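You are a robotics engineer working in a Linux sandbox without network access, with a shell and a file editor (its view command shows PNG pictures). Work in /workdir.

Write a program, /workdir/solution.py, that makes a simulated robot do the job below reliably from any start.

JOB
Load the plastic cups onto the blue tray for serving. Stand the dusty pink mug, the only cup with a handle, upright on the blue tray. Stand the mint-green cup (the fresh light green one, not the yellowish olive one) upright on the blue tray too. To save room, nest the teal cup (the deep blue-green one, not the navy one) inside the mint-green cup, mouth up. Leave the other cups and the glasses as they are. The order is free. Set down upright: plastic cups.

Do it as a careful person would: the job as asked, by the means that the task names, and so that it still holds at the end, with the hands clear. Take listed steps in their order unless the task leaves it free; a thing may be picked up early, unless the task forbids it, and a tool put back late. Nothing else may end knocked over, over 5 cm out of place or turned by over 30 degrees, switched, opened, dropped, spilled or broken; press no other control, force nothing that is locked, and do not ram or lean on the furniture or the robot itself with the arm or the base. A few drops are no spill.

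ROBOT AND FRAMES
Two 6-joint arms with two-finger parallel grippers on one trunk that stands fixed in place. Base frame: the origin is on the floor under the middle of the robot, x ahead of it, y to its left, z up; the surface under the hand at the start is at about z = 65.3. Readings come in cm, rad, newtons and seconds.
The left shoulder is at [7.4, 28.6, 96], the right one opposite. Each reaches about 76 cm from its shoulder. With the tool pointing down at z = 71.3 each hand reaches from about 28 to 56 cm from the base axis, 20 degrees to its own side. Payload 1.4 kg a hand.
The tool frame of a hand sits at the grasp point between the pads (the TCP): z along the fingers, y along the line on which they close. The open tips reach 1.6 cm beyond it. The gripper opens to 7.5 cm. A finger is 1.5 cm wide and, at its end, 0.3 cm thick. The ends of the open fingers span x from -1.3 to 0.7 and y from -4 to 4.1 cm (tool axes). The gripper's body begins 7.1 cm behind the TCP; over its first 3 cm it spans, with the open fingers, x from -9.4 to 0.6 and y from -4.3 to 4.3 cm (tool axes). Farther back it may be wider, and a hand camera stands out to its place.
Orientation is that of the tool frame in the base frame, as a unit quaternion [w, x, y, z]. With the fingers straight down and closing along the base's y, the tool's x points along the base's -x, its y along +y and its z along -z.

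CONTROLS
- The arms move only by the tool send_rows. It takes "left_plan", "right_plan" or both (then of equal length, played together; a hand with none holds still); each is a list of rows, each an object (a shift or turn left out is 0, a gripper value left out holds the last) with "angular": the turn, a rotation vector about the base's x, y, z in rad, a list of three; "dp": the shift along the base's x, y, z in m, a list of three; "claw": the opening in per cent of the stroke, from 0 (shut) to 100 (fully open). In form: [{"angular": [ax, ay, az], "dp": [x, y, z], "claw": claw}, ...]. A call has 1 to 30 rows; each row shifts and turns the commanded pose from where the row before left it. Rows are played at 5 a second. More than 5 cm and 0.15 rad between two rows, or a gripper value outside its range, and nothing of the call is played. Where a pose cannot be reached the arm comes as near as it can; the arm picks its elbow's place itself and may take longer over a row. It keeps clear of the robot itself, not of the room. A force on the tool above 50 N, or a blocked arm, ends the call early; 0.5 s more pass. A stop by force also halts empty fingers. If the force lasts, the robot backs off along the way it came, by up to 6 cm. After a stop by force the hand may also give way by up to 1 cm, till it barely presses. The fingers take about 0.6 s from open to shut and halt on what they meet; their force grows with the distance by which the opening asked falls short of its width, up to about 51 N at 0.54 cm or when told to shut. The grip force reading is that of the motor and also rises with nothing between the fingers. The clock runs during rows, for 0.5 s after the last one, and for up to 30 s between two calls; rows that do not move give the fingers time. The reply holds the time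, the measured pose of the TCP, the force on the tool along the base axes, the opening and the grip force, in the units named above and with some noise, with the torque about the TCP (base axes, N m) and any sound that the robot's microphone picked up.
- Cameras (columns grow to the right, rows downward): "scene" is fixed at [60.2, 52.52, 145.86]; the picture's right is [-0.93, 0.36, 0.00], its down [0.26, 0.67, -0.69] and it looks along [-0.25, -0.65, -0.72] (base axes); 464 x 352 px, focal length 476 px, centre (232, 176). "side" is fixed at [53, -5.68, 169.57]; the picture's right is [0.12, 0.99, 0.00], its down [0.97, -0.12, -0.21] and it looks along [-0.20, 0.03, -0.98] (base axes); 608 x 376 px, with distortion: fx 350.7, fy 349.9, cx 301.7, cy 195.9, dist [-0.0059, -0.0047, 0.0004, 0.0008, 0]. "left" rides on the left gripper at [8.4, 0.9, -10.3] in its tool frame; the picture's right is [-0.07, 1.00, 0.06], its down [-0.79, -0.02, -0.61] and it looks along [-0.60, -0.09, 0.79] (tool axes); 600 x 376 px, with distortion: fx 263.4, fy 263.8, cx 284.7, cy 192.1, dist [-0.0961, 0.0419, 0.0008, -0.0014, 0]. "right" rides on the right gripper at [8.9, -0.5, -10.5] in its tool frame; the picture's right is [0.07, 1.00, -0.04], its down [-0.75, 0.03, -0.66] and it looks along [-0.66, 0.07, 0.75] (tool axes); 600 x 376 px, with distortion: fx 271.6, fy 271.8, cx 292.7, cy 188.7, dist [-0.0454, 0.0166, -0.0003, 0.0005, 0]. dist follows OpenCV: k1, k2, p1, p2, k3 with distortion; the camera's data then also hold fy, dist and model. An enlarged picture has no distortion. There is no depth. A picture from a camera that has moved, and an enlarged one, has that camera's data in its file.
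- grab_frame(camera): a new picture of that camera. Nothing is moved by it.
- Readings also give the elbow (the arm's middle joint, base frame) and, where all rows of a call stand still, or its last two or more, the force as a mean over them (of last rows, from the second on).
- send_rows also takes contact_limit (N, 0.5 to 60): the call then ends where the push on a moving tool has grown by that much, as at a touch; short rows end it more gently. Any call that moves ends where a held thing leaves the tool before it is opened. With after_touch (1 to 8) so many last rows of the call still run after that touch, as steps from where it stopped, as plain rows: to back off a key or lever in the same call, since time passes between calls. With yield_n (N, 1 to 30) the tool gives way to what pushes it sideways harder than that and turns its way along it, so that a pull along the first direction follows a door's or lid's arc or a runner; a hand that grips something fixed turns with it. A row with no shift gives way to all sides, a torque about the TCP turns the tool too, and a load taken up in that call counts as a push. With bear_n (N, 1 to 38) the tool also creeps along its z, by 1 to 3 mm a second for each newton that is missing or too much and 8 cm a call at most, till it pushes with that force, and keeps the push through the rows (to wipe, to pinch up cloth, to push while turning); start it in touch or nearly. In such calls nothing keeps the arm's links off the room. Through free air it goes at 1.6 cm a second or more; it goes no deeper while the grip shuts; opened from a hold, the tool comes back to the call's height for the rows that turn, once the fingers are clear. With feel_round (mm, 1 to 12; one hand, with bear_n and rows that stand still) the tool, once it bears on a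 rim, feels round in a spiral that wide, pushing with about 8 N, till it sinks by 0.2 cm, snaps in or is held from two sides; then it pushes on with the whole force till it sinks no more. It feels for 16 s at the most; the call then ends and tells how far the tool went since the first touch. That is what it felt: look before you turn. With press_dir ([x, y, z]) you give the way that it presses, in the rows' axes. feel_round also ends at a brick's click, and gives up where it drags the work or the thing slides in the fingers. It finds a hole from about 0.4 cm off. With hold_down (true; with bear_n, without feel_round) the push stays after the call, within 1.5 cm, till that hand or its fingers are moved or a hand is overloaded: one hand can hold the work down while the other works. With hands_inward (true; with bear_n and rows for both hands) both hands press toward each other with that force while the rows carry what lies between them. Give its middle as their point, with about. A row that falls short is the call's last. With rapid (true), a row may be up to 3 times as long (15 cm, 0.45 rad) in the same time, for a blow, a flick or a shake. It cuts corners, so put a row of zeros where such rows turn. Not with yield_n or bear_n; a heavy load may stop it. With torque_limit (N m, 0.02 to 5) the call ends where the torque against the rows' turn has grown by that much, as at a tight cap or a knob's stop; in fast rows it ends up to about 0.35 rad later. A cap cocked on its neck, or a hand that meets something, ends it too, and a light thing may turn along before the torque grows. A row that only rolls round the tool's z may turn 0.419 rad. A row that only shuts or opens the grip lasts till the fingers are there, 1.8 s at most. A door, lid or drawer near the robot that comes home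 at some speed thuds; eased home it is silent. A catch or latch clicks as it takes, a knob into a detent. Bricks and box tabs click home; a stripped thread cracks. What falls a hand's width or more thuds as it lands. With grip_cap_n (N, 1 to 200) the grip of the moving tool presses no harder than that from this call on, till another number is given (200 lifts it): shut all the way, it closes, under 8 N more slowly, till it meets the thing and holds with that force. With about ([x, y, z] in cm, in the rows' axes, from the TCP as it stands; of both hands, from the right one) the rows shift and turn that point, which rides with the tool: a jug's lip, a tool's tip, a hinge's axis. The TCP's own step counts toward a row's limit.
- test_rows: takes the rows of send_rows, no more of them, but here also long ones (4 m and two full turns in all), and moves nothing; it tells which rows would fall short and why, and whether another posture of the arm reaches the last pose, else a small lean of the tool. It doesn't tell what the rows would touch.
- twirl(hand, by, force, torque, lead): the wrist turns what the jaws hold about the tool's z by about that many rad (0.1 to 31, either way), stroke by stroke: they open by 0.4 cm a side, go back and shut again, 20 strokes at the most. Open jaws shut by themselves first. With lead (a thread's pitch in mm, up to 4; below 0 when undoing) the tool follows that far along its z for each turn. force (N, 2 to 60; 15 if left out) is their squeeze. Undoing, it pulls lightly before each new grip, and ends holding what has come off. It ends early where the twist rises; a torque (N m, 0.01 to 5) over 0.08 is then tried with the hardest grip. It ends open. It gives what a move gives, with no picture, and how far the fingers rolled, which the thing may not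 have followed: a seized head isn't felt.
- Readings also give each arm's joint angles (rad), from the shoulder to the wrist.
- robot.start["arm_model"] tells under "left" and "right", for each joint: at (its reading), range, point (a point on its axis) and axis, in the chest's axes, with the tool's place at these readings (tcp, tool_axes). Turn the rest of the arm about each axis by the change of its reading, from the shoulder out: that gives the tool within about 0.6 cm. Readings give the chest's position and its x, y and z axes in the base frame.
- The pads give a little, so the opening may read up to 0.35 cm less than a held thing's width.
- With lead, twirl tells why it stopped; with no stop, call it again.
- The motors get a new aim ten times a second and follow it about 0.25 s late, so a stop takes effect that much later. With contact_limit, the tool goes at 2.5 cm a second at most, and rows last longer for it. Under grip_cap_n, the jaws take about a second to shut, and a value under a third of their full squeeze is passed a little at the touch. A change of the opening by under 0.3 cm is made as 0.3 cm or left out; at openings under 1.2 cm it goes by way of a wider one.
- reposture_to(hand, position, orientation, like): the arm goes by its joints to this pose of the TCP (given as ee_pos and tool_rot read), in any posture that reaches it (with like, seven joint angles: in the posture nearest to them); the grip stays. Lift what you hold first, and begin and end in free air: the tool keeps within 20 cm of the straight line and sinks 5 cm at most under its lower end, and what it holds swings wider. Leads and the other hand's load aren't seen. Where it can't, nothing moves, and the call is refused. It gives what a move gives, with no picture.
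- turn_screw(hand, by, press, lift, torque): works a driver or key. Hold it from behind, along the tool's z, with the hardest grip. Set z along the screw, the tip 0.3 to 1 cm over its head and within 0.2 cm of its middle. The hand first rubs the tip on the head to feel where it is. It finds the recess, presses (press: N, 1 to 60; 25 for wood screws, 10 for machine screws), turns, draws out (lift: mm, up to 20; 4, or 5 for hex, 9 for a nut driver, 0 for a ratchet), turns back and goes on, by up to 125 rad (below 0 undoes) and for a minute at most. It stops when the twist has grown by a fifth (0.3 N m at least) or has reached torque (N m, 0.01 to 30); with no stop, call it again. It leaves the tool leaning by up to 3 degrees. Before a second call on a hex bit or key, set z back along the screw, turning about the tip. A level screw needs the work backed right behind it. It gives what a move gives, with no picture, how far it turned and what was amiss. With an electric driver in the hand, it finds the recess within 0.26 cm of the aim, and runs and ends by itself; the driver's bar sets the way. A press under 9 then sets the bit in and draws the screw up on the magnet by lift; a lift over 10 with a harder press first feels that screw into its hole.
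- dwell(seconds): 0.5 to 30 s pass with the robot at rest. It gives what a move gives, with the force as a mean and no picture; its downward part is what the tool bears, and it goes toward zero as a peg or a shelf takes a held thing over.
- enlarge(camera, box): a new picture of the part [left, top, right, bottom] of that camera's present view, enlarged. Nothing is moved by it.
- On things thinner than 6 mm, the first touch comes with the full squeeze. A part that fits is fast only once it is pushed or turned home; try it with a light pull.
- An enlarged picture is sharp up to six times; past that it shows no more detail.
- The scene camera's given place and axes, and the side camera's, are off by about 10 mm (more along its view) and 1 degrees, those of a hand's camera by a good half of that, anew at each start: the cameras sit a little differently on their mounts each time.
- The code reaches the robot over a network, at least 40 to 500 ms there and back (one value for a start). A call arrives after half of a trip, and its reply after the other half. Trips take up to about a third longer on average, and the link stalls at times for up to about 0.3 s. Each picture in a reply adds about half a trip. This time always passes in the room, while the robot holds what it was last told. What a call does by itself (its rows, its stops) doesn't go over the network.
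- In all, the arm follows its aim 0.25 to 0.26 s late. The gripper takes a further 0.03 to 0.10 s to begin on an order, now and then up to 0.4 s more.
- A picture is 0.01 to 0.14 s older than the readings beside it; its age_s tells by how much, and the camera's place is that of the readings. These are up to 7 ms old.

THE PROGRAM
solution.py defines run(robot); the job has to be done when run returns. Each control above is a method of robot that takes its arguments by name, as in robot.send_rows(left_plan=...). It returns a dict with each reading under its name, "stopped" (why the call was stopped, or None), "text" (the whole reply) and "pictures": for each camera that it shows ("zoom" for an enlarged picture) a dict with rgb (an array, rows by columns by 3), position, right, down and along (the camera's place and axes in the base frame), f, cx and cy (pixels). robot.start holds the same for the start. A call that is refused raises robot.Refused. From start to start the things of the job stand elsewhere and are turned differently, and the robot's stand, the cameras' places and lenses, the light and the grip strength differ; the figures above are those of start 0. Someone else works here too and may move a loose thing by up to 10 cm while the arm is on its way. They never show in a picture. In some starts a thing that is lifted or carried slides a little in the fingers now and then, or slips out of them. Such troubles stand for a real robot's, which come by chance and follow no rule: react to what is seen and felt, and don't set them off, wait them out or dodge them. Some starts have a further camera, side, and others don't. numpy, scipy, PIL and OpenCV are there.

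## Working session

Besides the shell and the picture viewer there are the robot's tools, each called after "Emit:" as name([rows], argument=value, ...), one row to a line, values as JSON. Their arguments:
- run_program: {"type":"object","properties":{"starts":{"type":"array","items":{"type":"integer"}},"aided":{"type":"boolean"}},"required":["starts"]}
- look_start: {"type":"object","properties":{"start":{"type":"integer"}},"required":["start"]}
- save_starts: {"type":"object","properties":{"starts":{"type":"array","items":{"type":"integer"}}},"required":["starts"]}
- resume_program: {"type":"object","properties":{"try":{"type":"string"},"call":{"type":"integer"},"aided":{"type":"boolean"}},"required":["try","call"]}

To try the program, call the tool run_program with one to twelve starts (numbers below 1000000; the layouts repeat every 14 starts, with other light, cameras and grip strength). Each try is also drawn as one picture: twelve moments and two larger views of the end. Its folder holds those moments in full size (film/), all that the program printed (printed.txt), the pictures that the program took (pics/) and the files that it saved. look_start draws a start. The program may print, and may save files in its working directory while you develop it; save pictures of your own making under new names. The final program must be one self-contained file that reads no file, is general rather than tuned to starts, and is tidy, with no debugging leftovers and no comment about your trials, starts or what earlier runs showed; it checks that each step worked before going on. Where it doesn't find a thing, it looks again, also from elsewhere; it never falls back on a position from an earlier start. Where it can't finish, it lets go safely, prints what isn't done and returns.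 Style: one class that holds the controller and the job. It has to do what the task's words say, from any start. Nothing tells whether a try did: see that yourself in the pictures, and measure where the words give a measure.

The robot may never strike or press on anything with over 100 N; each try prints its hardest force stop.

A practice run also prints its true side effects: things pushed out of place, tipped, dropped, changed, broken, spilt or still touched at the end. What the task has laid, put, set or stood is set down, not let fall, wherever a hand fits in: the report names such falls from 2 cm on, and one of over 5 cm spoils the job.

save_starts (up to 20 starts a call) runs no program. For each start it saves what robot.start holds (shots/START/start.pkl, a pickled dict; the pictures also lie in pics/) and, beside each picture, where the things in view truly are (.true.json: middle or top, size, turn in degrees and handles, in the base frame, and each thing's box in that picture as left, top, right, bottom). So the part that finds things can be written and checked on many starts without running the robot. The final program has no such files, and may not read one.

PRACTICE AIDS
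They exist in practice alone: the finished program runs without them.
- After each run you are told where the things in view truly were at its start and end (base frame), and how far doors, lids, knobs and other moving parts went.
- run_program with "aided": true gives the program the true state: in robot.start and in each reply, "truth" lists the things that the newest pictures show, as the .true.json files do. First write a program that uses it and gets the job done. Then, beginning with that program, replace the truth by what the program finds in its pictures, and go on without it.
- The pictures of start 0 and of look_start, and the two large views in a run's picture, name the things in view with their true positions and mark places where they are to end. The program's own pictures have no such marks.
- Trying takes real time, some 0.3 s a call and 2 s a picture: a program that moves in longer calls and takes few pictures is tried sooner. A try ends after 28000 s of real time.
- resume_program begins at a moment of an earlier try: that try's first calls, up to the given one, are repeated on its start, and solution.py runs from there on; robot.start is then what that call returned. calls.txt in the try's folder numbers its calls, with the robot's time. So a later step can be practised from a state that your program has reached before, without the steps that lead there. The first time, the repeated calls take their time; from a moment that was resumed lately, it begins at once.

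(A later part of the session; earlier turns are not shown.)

View /workdir/v/a.png

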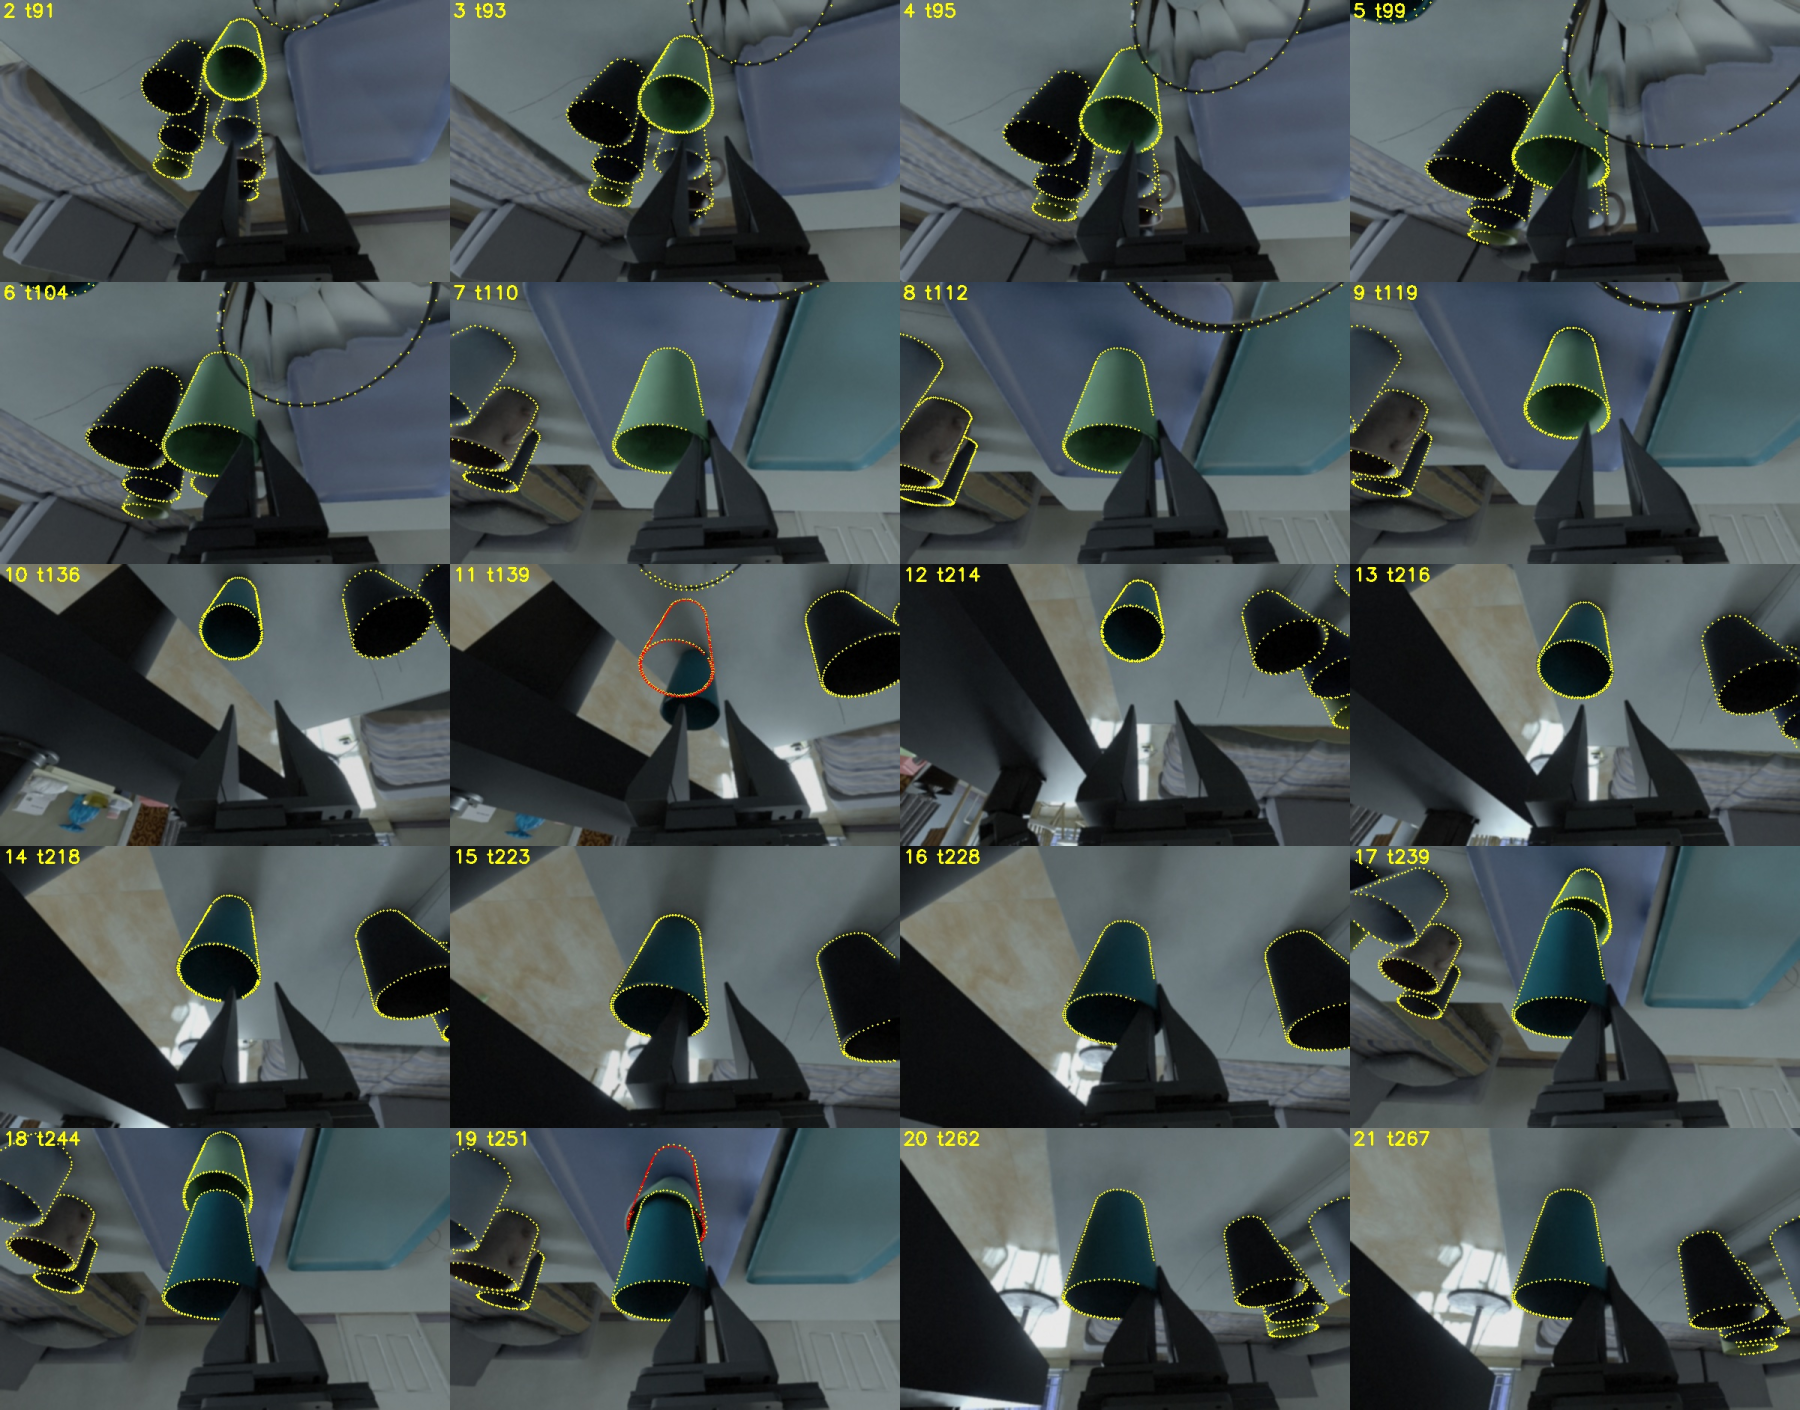

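```bash
cd /workdir && awk '/look 17/,/look 19/' runs/013_start29/out.txt | cut -c1-130; echo; awk '/look 29/,/look 31/' runs/013_start29/out.txt | cut -c1-130;  awk '/look 8 /,/look 9 /' runs/013_start29/out.txt | cut -c1-130; tail -8 runs/013_start29/out.txt | cut -c1-250
```

```text
  look 17 t239 l [51.5 14.4 88.3] w 0.44 err [-0.2 -1.3 -2.1] [-0.1 -0.3  0.1] tilt 8 depth -0.7 mint [52.3, 11.6, 72.8] t0 | plas
    glide [51.5 14.7 87.5] miss [-0.26, 0.18, -0.14] F [6.1, -2.1, -0.1]
    glide [51.5 14.7 87.5] miss [-0.23, 0.21, -0.16] F [-0.3, -0.1, -0.2]
    glide [51.8 14.5 87.7] miss [-0.25, 0.29, -0.08] F [-4.4, 1.4, -0.7]
    fit see_load 141 0.83 [-0.3  0.5  1.6] [-0.05, -0.02, -0.03]
    fit see_load 141 0.83 [-0.1 -0.2  1.1] [-0.1, -0.01, 0.01]
    fit look 304 0.74 [-0.2 -0.2 -0.3] [-0.0, -0.23, -0.12]
    fit look 142 0.80 [-0. -0.  0.] [-0.07, 0.0, 0.16]
  look 18 t244 l [51.5 15.  87.6] w 0.44 err [-0.1 -1.1 -1.8] [-0.1 -0.1  0. ] tilt 1 depth -0.6 mint [52.3, 11.6, 72.8] t0 | plas
    glide [51.5 14.6 87.1] miss [-0.18, 0.22, -0.17] F [3.8, -0.8, -1.0]
    glide [51.5 14.6 87.1] miss [-0.17, 0.18, -0.17] F [0.9, -0.3, -0.6]
    glide [51.6 14.5 87.2] miss [-0.32, 0.32, -0.23] F [-5.1, 2.3, -0.1]
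    glide [51.5 14.7 82.4] miss [0.28, -0.32, 0.72] F [1.0, 0.7, 3.0]
    fit see_load 141 0.80 [-2.  -0.   0.3] [-0.01, -0.01, -0.0]
    fit see_load 141 0.80 [ 0.2  0.2 -0.2] [-0.01, 0.01, 0.01]
    fit look 252 0.62 [ 0.1 -0.   0.4] [0.16, -0.42, -0.45]
    fit look 117 0.38 [ 0.  0. -0.] [0.13, -0.15, 0.12]
  look 19 t251 l [51.6 14.8 83.5] w 0.45 err [-0.2 -1.  -2.2] [-0.2  0.4  0.5] tilt 3 depth -0.6 mint [54.0, 10.9, 73.2] t22 | pla
    fit look 179 0.83 [-0.  0. -0.] [0.01, 0.13, 0.11]
  look 22 t272 l [ 27.2 -10.   80.1] w 2.24 err [-0.7 -1.7 -2.4] [-0.5  0.3 -0.2]  mint [56.1, 11.0, 72.8] t0 | plas [24.9, -12.3,
    claw 0 0.0 [ 18.9 -44.9 104.2]
    claw 0 0.0 [ 18.7  45.2 104.2]
SURVEY t333 table 67.31899940023274 [('mug', array([ 59.7, -14.4,  77. ])), ('mint', array([56.5, 10.8, 77. ])), ('teal', array([ 
PLAN teal l hd-90 t15 gap4.8 room0.76
    claw 3.0 3.0 [ 19.2  44.8 104.5]
    fit look 283 0.78 [-0.7  0.9 -0.2] [0.33, 0.12, 0.1]
    fit look 197 0.83 [-0. -0. -0.] [-0.0, 0.09, 0.03]
    fit look 177 0.76 [-0.  0.  0.] [-0.11, 0.01, 0.15]
  look 34 t426 r [ 57.3 -17.4  80.6] w 3.0 err [-2.7  0.4  0.7] [-0.2 -0.6 -0.4]  mint [56.0, 11.4, 72.8] t0 | plas [56.0, 11.4, 7
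    glide [ 57.2 -17.3  79.7] miss [-0.16, -0.05, -0.04] F [-3.7, -1.1, 0.7]
    glide [ 57.2 -17.3  76.5] miss [-0.12, 0.09, 0.19] F [-0.4, 0.3, 1.7]
    glide [ 57.2 -17.3  76.5] miss [-0.2, -0.02, -0.03] F [-6.6, -1.8, 0.8]
    glide [ 57.4 -17.3  76.5] miss [-0.21, 0.02, 0.02] F [-8.4, -1.0, 0.3]
    fit look 251 0.78 [-0.1 -0.3 -0.1] [0.06, 0.01, -0.08]
    fit look 146 0.83 [0. 0. 0.] [-0.07, 0.02, 0.1]
  look 35 t432 r [ 57.2 -17.2  76.5] w 3.0 err [-2.5  0.8  0.8] [-0.2 -0.6 -0.4]  mint [56.0, 11.4, 72.8] t0 | plas [56.0, 11.4, 7
    claw 0 0.43 [ 57.2 -17.4  76.5]
    glide [ 57.2 -17.4  78.5] miss [-0.53, -0.09, -0.87] F [5.2, 0.9, -2.7]
    fit see_load 156 0.65 [ 0.7 -0.1 -1. ] [0.04, -0.1, 0.03]
    fit see_load 154 0.66 [ 0.1 -0.1  0.2] [-0.01, -0.03, -0.0]
    fit look 339 0.77 [0.1 0.3 0.1] [0.01, -0.01, -0.0]
  look 36 t437 r [ 56.7 -17.4  77.6] w 0.43 err [-2.6  0.5  0.6] [-0.2 -0.6 -0.4] tilt 1 depth -0.6 mug [58.7, -12.5, 73.6] t1 | m
  carry to [50.   4.  77.4]
    fit see_load 153 0.84 [-0.  -0.5 -0.9] [-0.08, 0.07, 0.01]
    fit see_load 154 0.84 [0. 0. 0.] [0.0, 0.0, 0.0]
    fit look 301 0.68 [0.6 0.9 0.5] [-0.43, -0.0, 0.36]
  look 37 t446 r [47.9  0.9 80.5] w 0.43 err [-3.2 -0.4  0.1] [ 0.2 -0.6 -0.7] tilt 1 depth -0.6 mug [49.5, 5.5, 76.6] t0 | mint [
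    glide [47.9  1.1 78.8] miss [-0.4, -0.33, -0.45] F [-0.1, -0.7, -0.5]
    glide [47.9  1.1 78.8] miss [-0.27, -0.28, -0.44] F [0.2, 0.9, -0.9]
    glide [48.2  1.4 79.3] miss [-0.47, -0.44, -0.61] F [-6.2, -4.8, -0.9]
    fit see_load 153 0.83 [-0.1  0.2  1.2] [0.07, -0.02, 0.02]
    fit see_load 154 0.83 [ 0.2 -0.   0.7] [0.04, -0.06, -0.03]
    fit look 398 0.67 [-0.1  0.1  0. ] [0.0, 0.13, 0.05]
  look 38 t450 r [47.7  0.8 78.6] w 0.42 err [-3.1 -0.6  0.1] [ 0.2 -0.7 -0.8] tilt 1 depth -0.6 mug [49.2, 5.6, 74.7] t1 | mint [
    glide [47.9  1.1 76.3] miss [-0.06, -0.07, 0.36] F [3.1, 1.9, 3.8]
    claw 2.2 2.22 [47.7  1.  76.3]
    fit look 349 0.70 [ 0.1 -0.5  0.2] [-0.13, -0.11, 0.05]
    fit look 192 0.84 [-0.  0. -0.] [-0.14, -0.01, 0.0]

    fit look 299 0.71 [-0.2 -0.1 -0.3] [0.0, -0.15, -0.17]
    fit look 131 0.80 [-0.  0. -0.] [-0.08, 0.09, 0.19]
  look 5 t99 l [42.7 -3.3 76.3] w 3.0 err [-0.4 -1.3 -2.1] [-0.1  0.1 -0.4]  
    claw 0 0.45 [42.7 -3.3 76.1]
    glide [42.7 -3.3 78.1] miss [0.0, 0.18, -0.2] F [7.3, -5.7, -3.0]
    fit see_load 142 0.69 [-2.2  1.4  2. ] [0.03, -0.01, -0.11]
    fit see_load 141 0.69 [-0.3  0.1 -0.1] [0.02, 0.02, -0.0]
    fit look 243 0.72 [-0.1 -0.3  0.1] [0.06, 0.04, -0.12]
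  look 6 t104 l [42.6 -3.2 78.1] w 0.45 err [-0.3 -1.  -2.2] [-0.2  0.  -0.3] tilt 3 depth -0.5 mint [42.1, -6.6, 74.2] t3
  carry to [52.5 11.5 77.2]
    fit see_load 141 0.86 [-1.4  2.8  2.1] [-0.07, -0.04, -0.24]
    fit see_load 142 0.86 [-0.1  0.1  0.5] [-0.06, 0.0, 0.03]
    fit look 217 0.70 [-0.4  0.8 -0.1] [-0.21, 0.14, -0.45]
  look 7 t110 l [51.6 14.5 81.5] w 0.42 err [ 0.1 -1.7 -2.1] [-0.  -0.1  0.1] tilt 4 depth -0.2 mint [51.9, 11.2, 77.4] t3
    glide [51.6 14.7 79. ] miss [-0.02, -0.03, 0.04] F [0.7, 0.6, 1.9]
    fit see_load 143 0.82 [0.1 0.1 0.4] [0.02, -0.04, -0.02]
    fit see_load 143 0.82 [ 0.  -0.1  0.4] [-0.06, 0.0, 0.02]
    fit look 360 0.65 [-0.2  0.  -0.5] [-0.0, -0.13, -0.09]
  look 8 t112 l [51.6 14.8 79.1] w 0.42 err [ 0.3 -1.7 -1.6] [-0.   0.   0.2] tilt 0 depth -0.2 mint [52.2, 11.7, 74.8] t1
    glide [51.6 14.7 76.5] miss [0.13, 0.01, 0.57] F [0.8, 1.0, 2.2]
    claw 2.2 2.22 [51.7 14.7 76.8]
    fit look 286 0.73 [ 0.2 -0.  -0.1] [0.01, 0.15, 0.24]
    fit look 182 0.82 [-0.  0. -0.] [-0.07, -0.0, 0.11]
  look 9 t119 l [51.7 14.5 80.4] w 2.22 err [ 0.1 -1.7 -1.5] [-0.  -0.1 -0.1]  mint [52.3, 11.6, 72.8] t0
PLAN teal l hd-120 t15 gap3.4 room0.63
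    claw 3.0 3.02 [ 19.   45.  104.2]
    fit look 212 0.82 [ 0.6 -0.3  0.4] [-0.22, 0.21, 0.01]
    fit look 196 0.83 [-0. -0. -0.] [-0.0, 0.03, 0.04]
  look 10 t136 l [30.9 -7.5 89.3] w 3.02 err [-0.6 -1.4 -1.8] [ 0.2 -0.3 -0.2]  mint [52.3, 11.6, 72.8] t0
    glide [30.8 -7.5 83.4] miss [-0.03, -0.01, 0.03] F [0.0, -0.3, 2.1]
    fit look 395 0.51 [0.  0.2 0.7] [-0.01, -0.22, 0.03]
    fit look 196 0.20 [ 0. -0. -0.] [-0.05, -0.08, 0.03]
  look 11 t139 l [30.8 -7.2 83.4] w 3.02 err [-0.6 -1.6 -2.5] [ 0.2 -0.1 -0.2]  mint [52.3, 11.6, 72.8] t0 | plas [24.8, -12.4, 72
Looking again: the teal cup is not where it was
    claw 0 0.0 [ 19.  -44.9 104.1]
    claw 0 0.0 [ 18.8  45.  104.2]
SURVEY t199 table 67.30499655110278 [('mug', array([ 59.7, -14.4,  77. ])), ('mint', array([52.6, 11.5, 77. ])), ('teal', array([ 
PLAN teal l hd-90 t15 gap4.9 room0.75
    claw 3.0 3.0 [ 18.4  45.1 104.3]
    fit look 280 0.77 [-0.6  0.8 -0.1] [0.33, 0.19, 0.02]
    fit look 197 0.83 [0. 0. 0.] [-0.04, -0.03, 0.05]
  look 12 t214 l [ 27.5 -12.2  89.1] w 3.0 err [-0.7 -2.  -2. ] [-0.5 -0.3 -0.1]  mint [52.3, 11.6, 72.8] t0 | plas [24.8, -12.4, 
    glide [ 27.7 -12.1  83.3] miss [-0.16, 0.05, -0.07] F [0.2, -1.2, 1.4]
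    fit look 208 0.82 [-0.3  0.3 -0.2] [-0.02, -0.05, 0.06]
    fit look 197 0.84 [0. 0. 0.] [0.02, 0.03, 0.07]
  look 13 t216 l [ 27.6 -12.1  83.1] w 3.0 err [-0.4 -2.2 -1.9] [-0.5 -0.3 -0.3]  mint [52.3, 11.6, 72.8] t0 | plas [24.8, -12.4, 
    glide [ 27.8 -12.1  80.3] miss [-0.01, 0.13, 0.15] F [-0.9, 0.3, 2.2]
    fit look 359 0.84 [ 0.3  0.1 -0.1] [-0.03, -0.06, 0.01]
    fit look 182 0.85 [-0.  0. -0.] [0.01, 0.03, 0.07]
  look 14 t218 l [ 27.8 -11.9  80.4] w 3.0 err [-0.6 -2.3 -1.7] [-0.4 -0.2 -0.4]  mint [52.3, 11.6, 72.8] t0 | plas [24.8, -12.4, 
    glide [ 27.8 -12.1  79.5] miss [-0.13, 0.17, -0.14] F [-2.3, 3.4, 0.8]
    glide [ 27.8 -12.1  79.5] miss [-0.09, 0.04, 0.03] F [0.5, -0.7, -1.4]
    glide [ 27.8 -12.1  76.3] miss [-0.07, 0.03, 0.08] F [-0.2, 0.0, 1.7]
    fit look 283 0.83 [ 0.6 -0.2 -0.1] [-0.17, -0.17, 0.01]
    fit look 166 0.83 [ 0. -0.  0.] [0.03, 0.08, 0.06]
  look 15 t223 l [ 27.9 -11.9  76.3] w 3.0 err [-1.2 -2.2 -1.6] [-0.3 -0.1 -0.4]  mint [52.3, 11.6, 72.8] t0 | plas [24.8, -12.4, 
    claw 0 0.48 [ 27.8 -11.8  76.1]
    glide [ 27.8 -11.8  78.1] miss [-0.13, 0.22, -0.39] F [-0.1, 0.1, -2.4]
    fit see_load 139 0.87 [0.3 1.5 3.2] [-0.01, -0.21, -0.02]
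    fit see_load 136 0.89 [ 0.3 -0.2 -0.5] [-0.02, -0.09, -0.02]
    fit look 129 0.87 [-0.7 -0.7 -0.3] [0.06, -0.07, -0.31]
  look 16 t228 l [ 27.6 -11.5  78. ] w 0.48 err [-0.6 -1.4 -1.3] [-0.3  0.  -0.1] tilt 2 depth -0.7 mint [52.3, 11.6, 72.8] t0 | p
  carry to [52.6 11.5 80. ]
    fit see_load 136 0.86 [-2.   7.7 -0.2] [-0.27, 0.0, -0.03]
    fit see_load 142 0.87 [-0.2  0.1  0. ] [0.01, 0.02, 0.0]
    fit look 327 0.75 [-0.3 -0.2  0.7] [-0.28, 0.29, -0.3]
    fit look 126 0.80 [-0. -0. -0.] [-0.11, 0.04, 0.09]
  look 17 t239 l [51.5 14.4 88.3] w 0.44 err [-0.2 -1.3 -2.1] [-0.1 -0.3  0.1] tilt 8 depth -0.7 mint [52.3, 11.6, 72.8] t0 | plas
    glide [51.5 14.7 87.5] miss [-0.26, 0.18, -0.14] F [6.1, -2.1, -0.1]
    glide [51.5 14.7 87.5] miss [-0.23, 0.21, -0.16] F [-0.3, -0.1, -0.2]
    glide [51.8 14.5 87.7] miss [-0.25, 0.29, -0.08] F [-4.4, 1.4, -0.7]
    fit see_load 141 0.83 [-0.3  0.5  1.6] [-0.05, -0.02, -0.03]
    fit see_load 141 0.83 [-0.1 -0.2  1.1] [-0.1, -0.01, 0.01]
    fit look 304 0.74 [-0.2 -0.2 -0.3] [-0.0, -0.23, -0.12]
    fit look 142 0.80 [-0. -0.  0.] [-0.07, 0.0, 0.16]
  look 18 t244 l [51.5 15.  87.6] w 0.44 err [-0.1 -1.1 -1.8] [-0.1 -0.1  0. ] tilt 1 depth -0.6 mint [52.3, 11.6, 72.8] t0 | plas
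    glide [51.5 14.6 87.1] miss [-0.18, 0.22, -0.17] F [3.8, -0.8, -1.0]
    glide [51.5 14.6 87.1] miss [-0.17, 0.18, -0.17] F [0.9, -0.3, -0.6]
    glide [51.6 14.5 87.2] miss [-0.32, 0.32, -0.23] F [-5.1, 2.3, -0.1]
    glide [51.5 14.7 82.4] miss [0.28, -0.32, 0.72] F [1.0, 0.7, 3.0]
    fit see_load 141 0.80 [-2.  -0.   0.3] [-0.01, -0.01, -0.0]
    fit see_load 141 0.80 [ 0.2  0.2 -0.2] [-0.01, 0.01, 0.01]
    fit look 252 0.62 [ 0.1 -0.   0.4] [0.16, -0.42, -0.45]
    fit look 117 0.38 [ 0.  0. -0.] [0.13, -0.15, 0.12]
  look 19 t251 l [51.6 14.8 83.5] w 0.45 err [-0.2 -1.  -2.2] [-0.2  0.4  0.5] tilt 3 depth -0.6 mint [54.0, 10.9, 73.2] t22 | pla
Looking again: the mint cup is not where it was
  carry to [ 24.6 -12.4  76.8]
    fit see_load 141 0.89 [ 0.7 -1.7 -0.3] [-0.0, -0.01, 0.0]
    fit see_load 141 0.89 [-0.2  0.1  0.2] [0.01, 0.01, -0.01]
    fit look 277 0.70 [0.3 0.3 0.1] [0.4, 0.02, 0.28]
  look 20 t262 l [ 26.8 -10.3  80.1] w 0.44 err [-0.5 -1.3 -2.3] [-0.6  0.3  0.2] tilt 2 depth -0.6 mint [56.1, 11.0, 72.8] t0 | p
    glide [ 27.3 -10.6  78.2] miss [-0.06, 0.08, 0.48] F [-1.1, 0.1, 1.2]
    glide [ 27.3 -10.6  78.2] miss [-0.06, 0.2, 0.28] F [-0.6, 0.4, 1.1]
    glide [ 27.4 -10.8  77.9] miss [-0.27, 0.58, -0.08] F [-2.7, 4.9, 1.0]
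    fit see_load 141 0.88 [ 0.5 -0.2 -1.3] [-0.0, -0.13, 0.01]
    fit see_load 143 0.88 [-0.1  0.  -0.5] [0.02, -0.01, -0.02]
    fit look 223 0.73 [0.1 0.3 0.1] [-0.04, 0.07, 0.18]
  look 21 t267 l [ 27.2 -10.3  77.7] w 0.44 err [-0.6 -1.6 -2.4] [-0.6  0.3  0. ] tilt 1 depth -0.6 mint [56.1, 11.0, 72.8] t0 | p
    glide [ 27.4 -10.6  75.7] miss [-0.05, 0.2, 0.72] F [-1.2, 0.5, 3.6]
    claw 2.2 2.24 [ 27.3 -10.4  76.4]
    fit look 352 0.73 [0.1 0.1 0. ] [-0.11, 0.01, 0.12]
    fit look 179 0.83 [-0.  0. -0.] [0.01, 0.13, 0.11]
  look 22 t272 l [ 27.2 -10.   80.1] w 2.24 err [-0.7 -1.7 -2.4] [-0.5  0.3 -0.2]  mint [56.1, 11.0, 72.8] t0 | plas [24.9, -12.3,
    claw 0 0.0 [ 18.9 -44.9 104.2]
    claw 0 0.0 [ 18.7  45.2 104.2]
SURVEY t333 table 67.31899940023274 [('mug', array([ 59.7, -14.4,  77. ])), ('mint', array([56.5, 10.8, 77. ])), ('teal', array([ 
PLAN teal l hd-90 t15 gap4.8 room0.76
    claw 3.0 3.0 [ 19.2  44.8 104.5]
    fit look 283 0.78 [-0.7  0.9 -0.2] [0.33, 0.12, 0.1]
    fit look 197 0.83 [-0. -0. -0.] [-0.0, 0.09, 0.03]
  look 23 t348 l [ 27.4 -11.8  89.2] w 3.0 err [-0.6 -1.8 -2. ] [-0.4 -0.3 -0.2]  mint [56.1, 11.0, 72.8] t0 | plas [24.9, -12.3, 
    glide [ 27.9 -12.   83.3] miss [-0.14, 0.45, 0.17] F [-1.4, 0.5, 1.0]
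    glide [ 27.9 -12.   83.3] miss [-0.19, 0.46, 0.13] F [-3.5, 6.6, -0.3]
    glide [ 28.  -12.4  83.2] miss [-0.19, 0.43, 0.06] F [-3.2, 5.3, -1.0]
    fit look 221 0.80 [ 0.4  0.5 -0.4] [0.04, -0.06, 0.17]
    fit look 196 0.85 [-0.  0.  0.] [0.01, 0.02, 0.05]
  look 24 t352 l [ 27.8 -11.9  83. ] w 3.0 err [-1.  -2.3 -1.6] [-0.4 -0.2 -0.4]  mint [56.1, 11.0, 72.8] t0 | plas [24.9, -12.3, 
    glide [ 27.9 -11.9  80.3] miss [-0.21, 0.24, 0.2] F [-0.4, -0.5, 1.9]
    glide [ 27.9 -11.9  80.3] miss [-0.2, 0.33, 0.18] F [-0.8, 1.4, 2.0]
    glide [ 28.1 -12.3  80.1] miss [-0.29, 0.4, 0.07] F [-3.5, 4.0, 1.4]
    fit look 360 0.84 [-0.1  0.1 -0.2] [-0.02, -0.02, 0.05]
    fit look 182 0.85 [0. 0. 0.] [0.0, 0.0, 0.0]
  look 25 t357 l [ 27.8 -11.9  80.1] w 3.0 err [-0.9 -2.4 -1.4] [-0.4 -0.2 -0.5]  mint [56.1, 11.0, 72.8] t0 | plas [24.9, -12.3, 
    glide [ 27.9 -11.9  79.5] miss [-0.24, 0.4, -0.24] F [1.0, -1.9, 0.9]
    glide [ 27.9 -11.9  79.5] miss [-0.2, 0.37, -0.05] F [-3.0, 4.7, -0.1]
    glide [ 28.1 -12.3  79.6] miss [-0.12, 0.28, 0.19] F [-3.5, 4.6, 0.9]
    glide [ 27.9 -11.9  76.3] miss [-0.16, 0.23, 0.3] F [-0.1, 0.6, 1.1]
    glide [ 27.9 -11.9  76.3] miss [-0.2, 0.36, 0.1] F [-3.6, 4.6, 0.9]
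    glide [ 28.1 -12.3  76.2] miss [-0.15, 0.37, 0.17] F [-3.7, 5.0, 0.9]
    fit look 290 0.84 [-0.  -0.3  0. ] [-0.03, -0.07, -0.04]
    fit look 166 0.83 [-0.  0. -0.] [-0.0, 0.02, 0.04]
  look 26 t365 l [ 27.9 -11.9  76.4] w 3.0 err [-0.9 -2.1 -1.4] [-0.4 -0.1 -0.5]  mint [56.1, 11.0, 72.8] t0 | plas [24.9, -12.3, 
    claw 0 0.45 [ 27.9 -11.8  76.4]
    glide [ 27.9 -11.8  78.4] miss [0.05, 0.04, 0.14] F [2.4, -3.0, -1.1]
    fit see_load 144 0.85 [0.7 1.3 2.8] [0.01, -0.34, -0.11]
    fit see_load 140 0.87 [0. 0. 0.] [0.0, 0.0, 0.0]
    fit look 153 0.84 [-0.5 -0.8  0.6] [-0.03, -0.13, -0.26]
  look 27 t370 l [ 28.  -11.7  78.8] w 0.45 err [-0.4 -1.2 -2. ] [-0.3  0.  -0.2] tilt 1 depth -0.4 mint [56.1, 11.0, 72.8] t0 | p
  carry to [56.5 10.8 80. ]
    fit see_load 140 0.87 [ 0.2 -0.3 -0.7] [-0.07, 0.01, 0.09]
    fit see_load 141 0.87 [0. 0. 0.] [0.0, 0.0, 0.0]
    fit look 204 0.69 [-0.1  0.2 -0. ] [-0.07, 0.46, -0.35]
    fit look 142 0.75 [ 0.  0. -0.] [-0.03, -0.01, 0.04]
  look 28 t382 l [53.7 12.8 88.7] w 0.44 err [-0.3 -1.4 -2. ] [-0.3 -0.5  0.1] tilt 0 depth -0.5 mint [56.1, 11.0, 72.8] t0 | plas
    glide [54.  13.  87.7] miss [-0.32, 0.33, -0.35] F [-6.4, 2.5, -1.2]
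    glide [54.  13.  87.7] miss [-0.36, 0.27, -0.23] F [-5.2, 1.2, -0.8]
    glide [54.3 12.7 87.9] miss [-0.2, 0.28, 0.2] F [1.5, -0.5, 0.4]
    fit see_load 141 0.88 [-0.1 -0.2 -0.1] [-0.03, -0.0, -0.0]
    fit see_load 141 0.88 [-0.1  0.2 -0.1] [0.04, -0.01, -0.03]
    fit look 190 0.69 [-0.1  0.3 -0.3] [0.06, -0.06, -0.14]
    fit look 143 0.76 [-0. -0. -0.] [-0.02, -0.01, 0.07]
  look 29 t386 l [54.1 13.  88.2] w 0.44 err [-0.1 -1.7 -1.7] [-0.3 -0.4  0.2] tilt 0 depth -0.4 mint [56.1, 11.0, 72.8] t0 | plas
    glide [53.9 13.  87.2] miss [-0.38, 0.2, -0.47] F [5.2, -2.8, 0.5]
    glide [53.9 13.  87.2] miss [-0.4, 0.18, -0.73] F [6.2, -1.5, 0.1]
    glide [54.3 12.8 88. ] miss [-0.32, 0.2, 0.28] F [-8.5, 2.4, -0.9]
    glide [53.9 13.  82.5] miss [-0.24, 0.11, 0.3] F [-0.5, 0.4, 3.5]
    fit see_load 141 0.69 [-1.2 -0.2 -3.6] [-0.1, 0.17, 0.04]
    fit see_load 140 0.69 [-0.1  0.4 -0.3] [0.07, 0.03, 0.01]
    fit look 125 0.71 [ 0.1 -0.8  0.3] [-0.31, -0.06, 0.24]
    fit look 99 0.75 [ 0. -0.  0.] [-0.03, -0.01, 0.03]
  look 30 t394 l [54.  13.2 82.6] w 0.44 err [-0.2 -0.9 -2. ] [-0.  -0.3 -0.1] tilt 1 depth -0.5 mint [56.1, 11.0, 72.8] t0 | plas
    glide [54.1 13.  79.4] miss [-0.2, 0.3, 0.12] F [-0.1, 0.4, 0.2]
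    claw 2.2 2.24 [53.9 13.3 79.4]
    fit look 313 0.66 [-0.8  0.4 -0.2] [-0.21, 0.44, 0.03]
    fit look 291 0.80 [-0.4 -1.   0.7] [0.07, 0.36, 0.24]
    fit look 210 0.84 [-0.  0.  0.] [-0.11, 0.02, 0.11]
  look 32 t417 r [ 57.5 -17.6  89.3] w 3.0 err [-2.8  0.5 -0. ] [-0.1 -0.2 -0.2]  mint [56.0, 11.4, 72.8] t0 | plas [56.0, 11.4, 7
    glide [ 57.4 -17.3  83.5] miss [-0.38, -0.15, -0.74] F [-8.8, -2.5, -0.7]
    glide [ 57.4 -17.3  83.5] miss [-0.21, -0.09, -0.26] F [-8.0, -2.1, -0.5]
    glide [ 57.7 -17.2  83.8] miss [-0.15, -0.08, 0.02] F [-8.5, -2.4, -0.5]
    fit look 300 0.79 [-0.1 -0.1 -0.2] [0.05, 0.31, -0.06]
    fit look 204 0.79 [ 0. -0.  0.] [-0.11, -0.0, 0.16]
  look 33 t421 r [ 57.5 -17.6  83.7] w 3.0 err [-2.7  0.7  0.2] [-0.1 -0.5 -0.3]  mint [56.0, 11.4, 72.8] t0 | plas [56.0, 11.4, 7
    glide [ 57.3 -17.3  80.5] miss [-0.12, -0.12, 0.13] F [1.3, 0.2, 1.6]
    glide [ 57.3 -17.3  80.5] miss [-0.17, -0.11, -0.06] F [-7.0, -2.1, 0.5]
    glide [ 57.5 -17.2  80.6] miss [-0.14, -0.14, 0.04] F [-13.5, -3.7, 0.4]
    fit look 289 0.76 [-0.1  0.2 -0.5] [0.07, 0.07, -0.12]
    fit look 177 0.76 [-0.  0.  0.] [-0.11, 0.01, 0.15]
  look 34 t426 r [ 57.3 -17.4  80.6] w 3.0 err [-2.7  0.4  0.7] [-0.2 -0.6 -0.4]  mint [56.0, 11.4, 72.8] t0 | plas [56.0, 11.4, 7
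    glide [ 57.2 -17.3  79.7] miss [-0.16, -0.05, -0.04] F [-3.7, -1.1, 0.7]
    glide [ 57.2 -17.3  76.5] miss [-0.12, 0.09, 0.19] F [-0.4, 0.3, 1.7]
    glide [ 57.2 -17.3  76.5] miss [-0.2, -0.02, -0.03] F [-6.6, -1.8, 0.8]
    glide [ 57.4 -17.3  76.5] miss [-0.21, 0.02, 0.02] F [-8.4, -1.0, 0.3]
    fit look 251 0.78 [-0.1 -0.3 -0.1] [0.06, 0.01, -0.08]
    fit look 146 0.83 [0. 0. 0.] [-0.07, 0.02, 0.1]
  look 35 t432 r [ 57.2 -17.2  76.5] w 3.0 err [-2.5  0.8  0.8] [-0.2 -0.6 -0.4]  mint [56.0, 11.4, 72.8] t0 | plas [56.0, 11.4, 7
    claw 0 0.43 [ 57.2 -17.4  76.5]
    glide [ 57.2 -17.4  78.5] miss [-0.53, -0.09, -0.87] F [5.2, 0.9, -2.7]
    fit see_load 156 0.65 [ 0.7 -0.1 -1. ] [0.04, -0.1, 0.03]
    fit see_load 154 0.66 [ 0.1 -0.1  0.2] [-0.01, -0.03, -0.0]
    fit look 339 0.77 [0.1 0.3 0.1] [0.01, -0.01, -0.0]
  look 36 t437 r [ 56.7 -17.4  77.6] w 0.43 err [-2.6  0.5  0.6] [-0.2 -0.6 -0.4] tilt 1 depth -0.6 mug [58.7, -12.5, 73.6] t1 | m
  carry to [50.   4.  77.4]
    fit see_load 153 0.84 [-0.  -0.5 -0.9] [-0.08, 0.07, 0.01]
    fit see_load 154 0.84 [0. 0. 0.] [0.0, 0.0, 0.0]
    fit look 301 0.68 [0.6 0.9 0.5] [-0.43, -0.0, 0.36]
  look 37 t446 r [47.9  0.9 80.5] w 0.43 err [-3.2 -0.4  0.1] [ 0.2 -0.6 -0.7] tilt 1 depth -0.6 mug [49.5, 5.5, 76.6] t0 | mint [
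    glide [47.9  1.1 78.8] miss [-0.4, -0.33, -0.45] F [-0.1, -0.7, -0.5]
    glide [47.9  1.1 78.8] miss [-0.27, -0.28, -0.44] F [0.2, 0.9, -0.9]
    glide [48.2  1.4 79.3] miss [-0.47, -0.44, -0.61] F [-6.2, -4.8, -0.9]
    fit see_load 153 0.83 [-0.1  0.2  1.2] [0.07, -0.02, 0.02]
    fit see_load 154 0.83 [ 0.2 -0.   0.7] [0.04, -0.06, -0.03]
    fit look 398 0.67 [-0.1  0.1  0. ] [0.0, 0.13, 0.05]
  look 38 t450 r [47.7  0.8 78.6] w 0.42 err [-3.1 -0.6  0.1] [ 0.2 -0.7 -0.8] tilt 1 depth -0.6 mug [49.2, 5.6, 74.7] t1 | mint [
    glide [47.9  1.1 76.3] miss [-0.06, -0.07, 0.36] F [3.1, 1.9, 3.8]
    claw 2.2 2.22 [47.7  1.  76.3]
    fit look 349 0.70 [ 0.1 -0.5  0.2] [-0.13, -0.11, 0.05]
    fit look 192 0.84 [-0.  0. -0.] [-0.14, -0.01, 0.0]
  look 39 t457 r [47.8  1.  80.1] w 2.22 err [-3.2 -0.1 -0.1] [ 0.3 -0.6 -0.8]  mug [49.4, 5.8, 72.9] t0 | mint [56.0, 11.4, 72.8]
    claw 0 0.0 [ 18.8 -44.7 104.2]
    claw 0 0.0 [ 18.8  45.3 104.4]
SURVEY t517 table 67.33262357520097 [('mug', array([50. ,  4.4, 77.4])), ('teal', array([56.6, 11.5, 80.2])), ('mint', array([56.6
The mug and the nested cups stand on the blue tray.
  look 8 t112 l [51.6 14.8 79.1] w 0.42 err [ 0.3 -1.7 -1.6] [-0.   0.   0.2] tilt 0 depth -0.2 mint [52.2, 11.7, 74.8] t1
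    glide [51.6 14.7 76.5] miss [0.13, 0.01, 0.57] F [0.8, 1.0, 2.2]
    claw 2.2 2.22 [51.7 14.7 76.8]
    fit look 286 0.73 [ 0.2 -0.  -0.1] [0.01, 0.15, 0.24]
    fit look 182 0.82 [-0.  0. -0.] [-0.07, -0.0, 0.11]
  look 9 t119 l [51.7 14.5 80.4] w 2.22 err [ 0.1 -1.7 -1.5] [-0.  -0.1 -0.1]  mint [52.3, 11.6, 72.8] t0
    claw 2.2 2.22 [47.7  1.  76.3]
    fit look 349 0.70 [ 0.1 -0.5  0.2] [-0.13, -0.11, 0.05]
    fit look 192 0.84 [-0.  0. -0.] [-0.14, -0.01, 0.0]
  look 39 t457 r [47.8  1.  80.1] w 2.22 err [-3.2 -0.1 -0.1] [ 0.3 -0.6 -0.8]  mug [49.4, 5.8, 72.9] t0 | mint [56.0, 11.4, 72.8] t0 | plas [56.0, 11.4, 75.7] t0
    claw 0 0.0 [ 18.8 -44.7 104.2]
    claw 0 0.0 [ 18.8  45.3 104.4]
SURVEY t517 table 67.33262357520097 [('mug', array([50. ,  4.4, 77.4])), ('teal', array([56.6, 11.5, 80.2])), ('mint', array([56.6, 11.5, 77.3]))] 14 (array([61.9,  8.1, 69.3]), array([12. , 17.7])) []
The mug and the nested cups stand on the blue tray.
```

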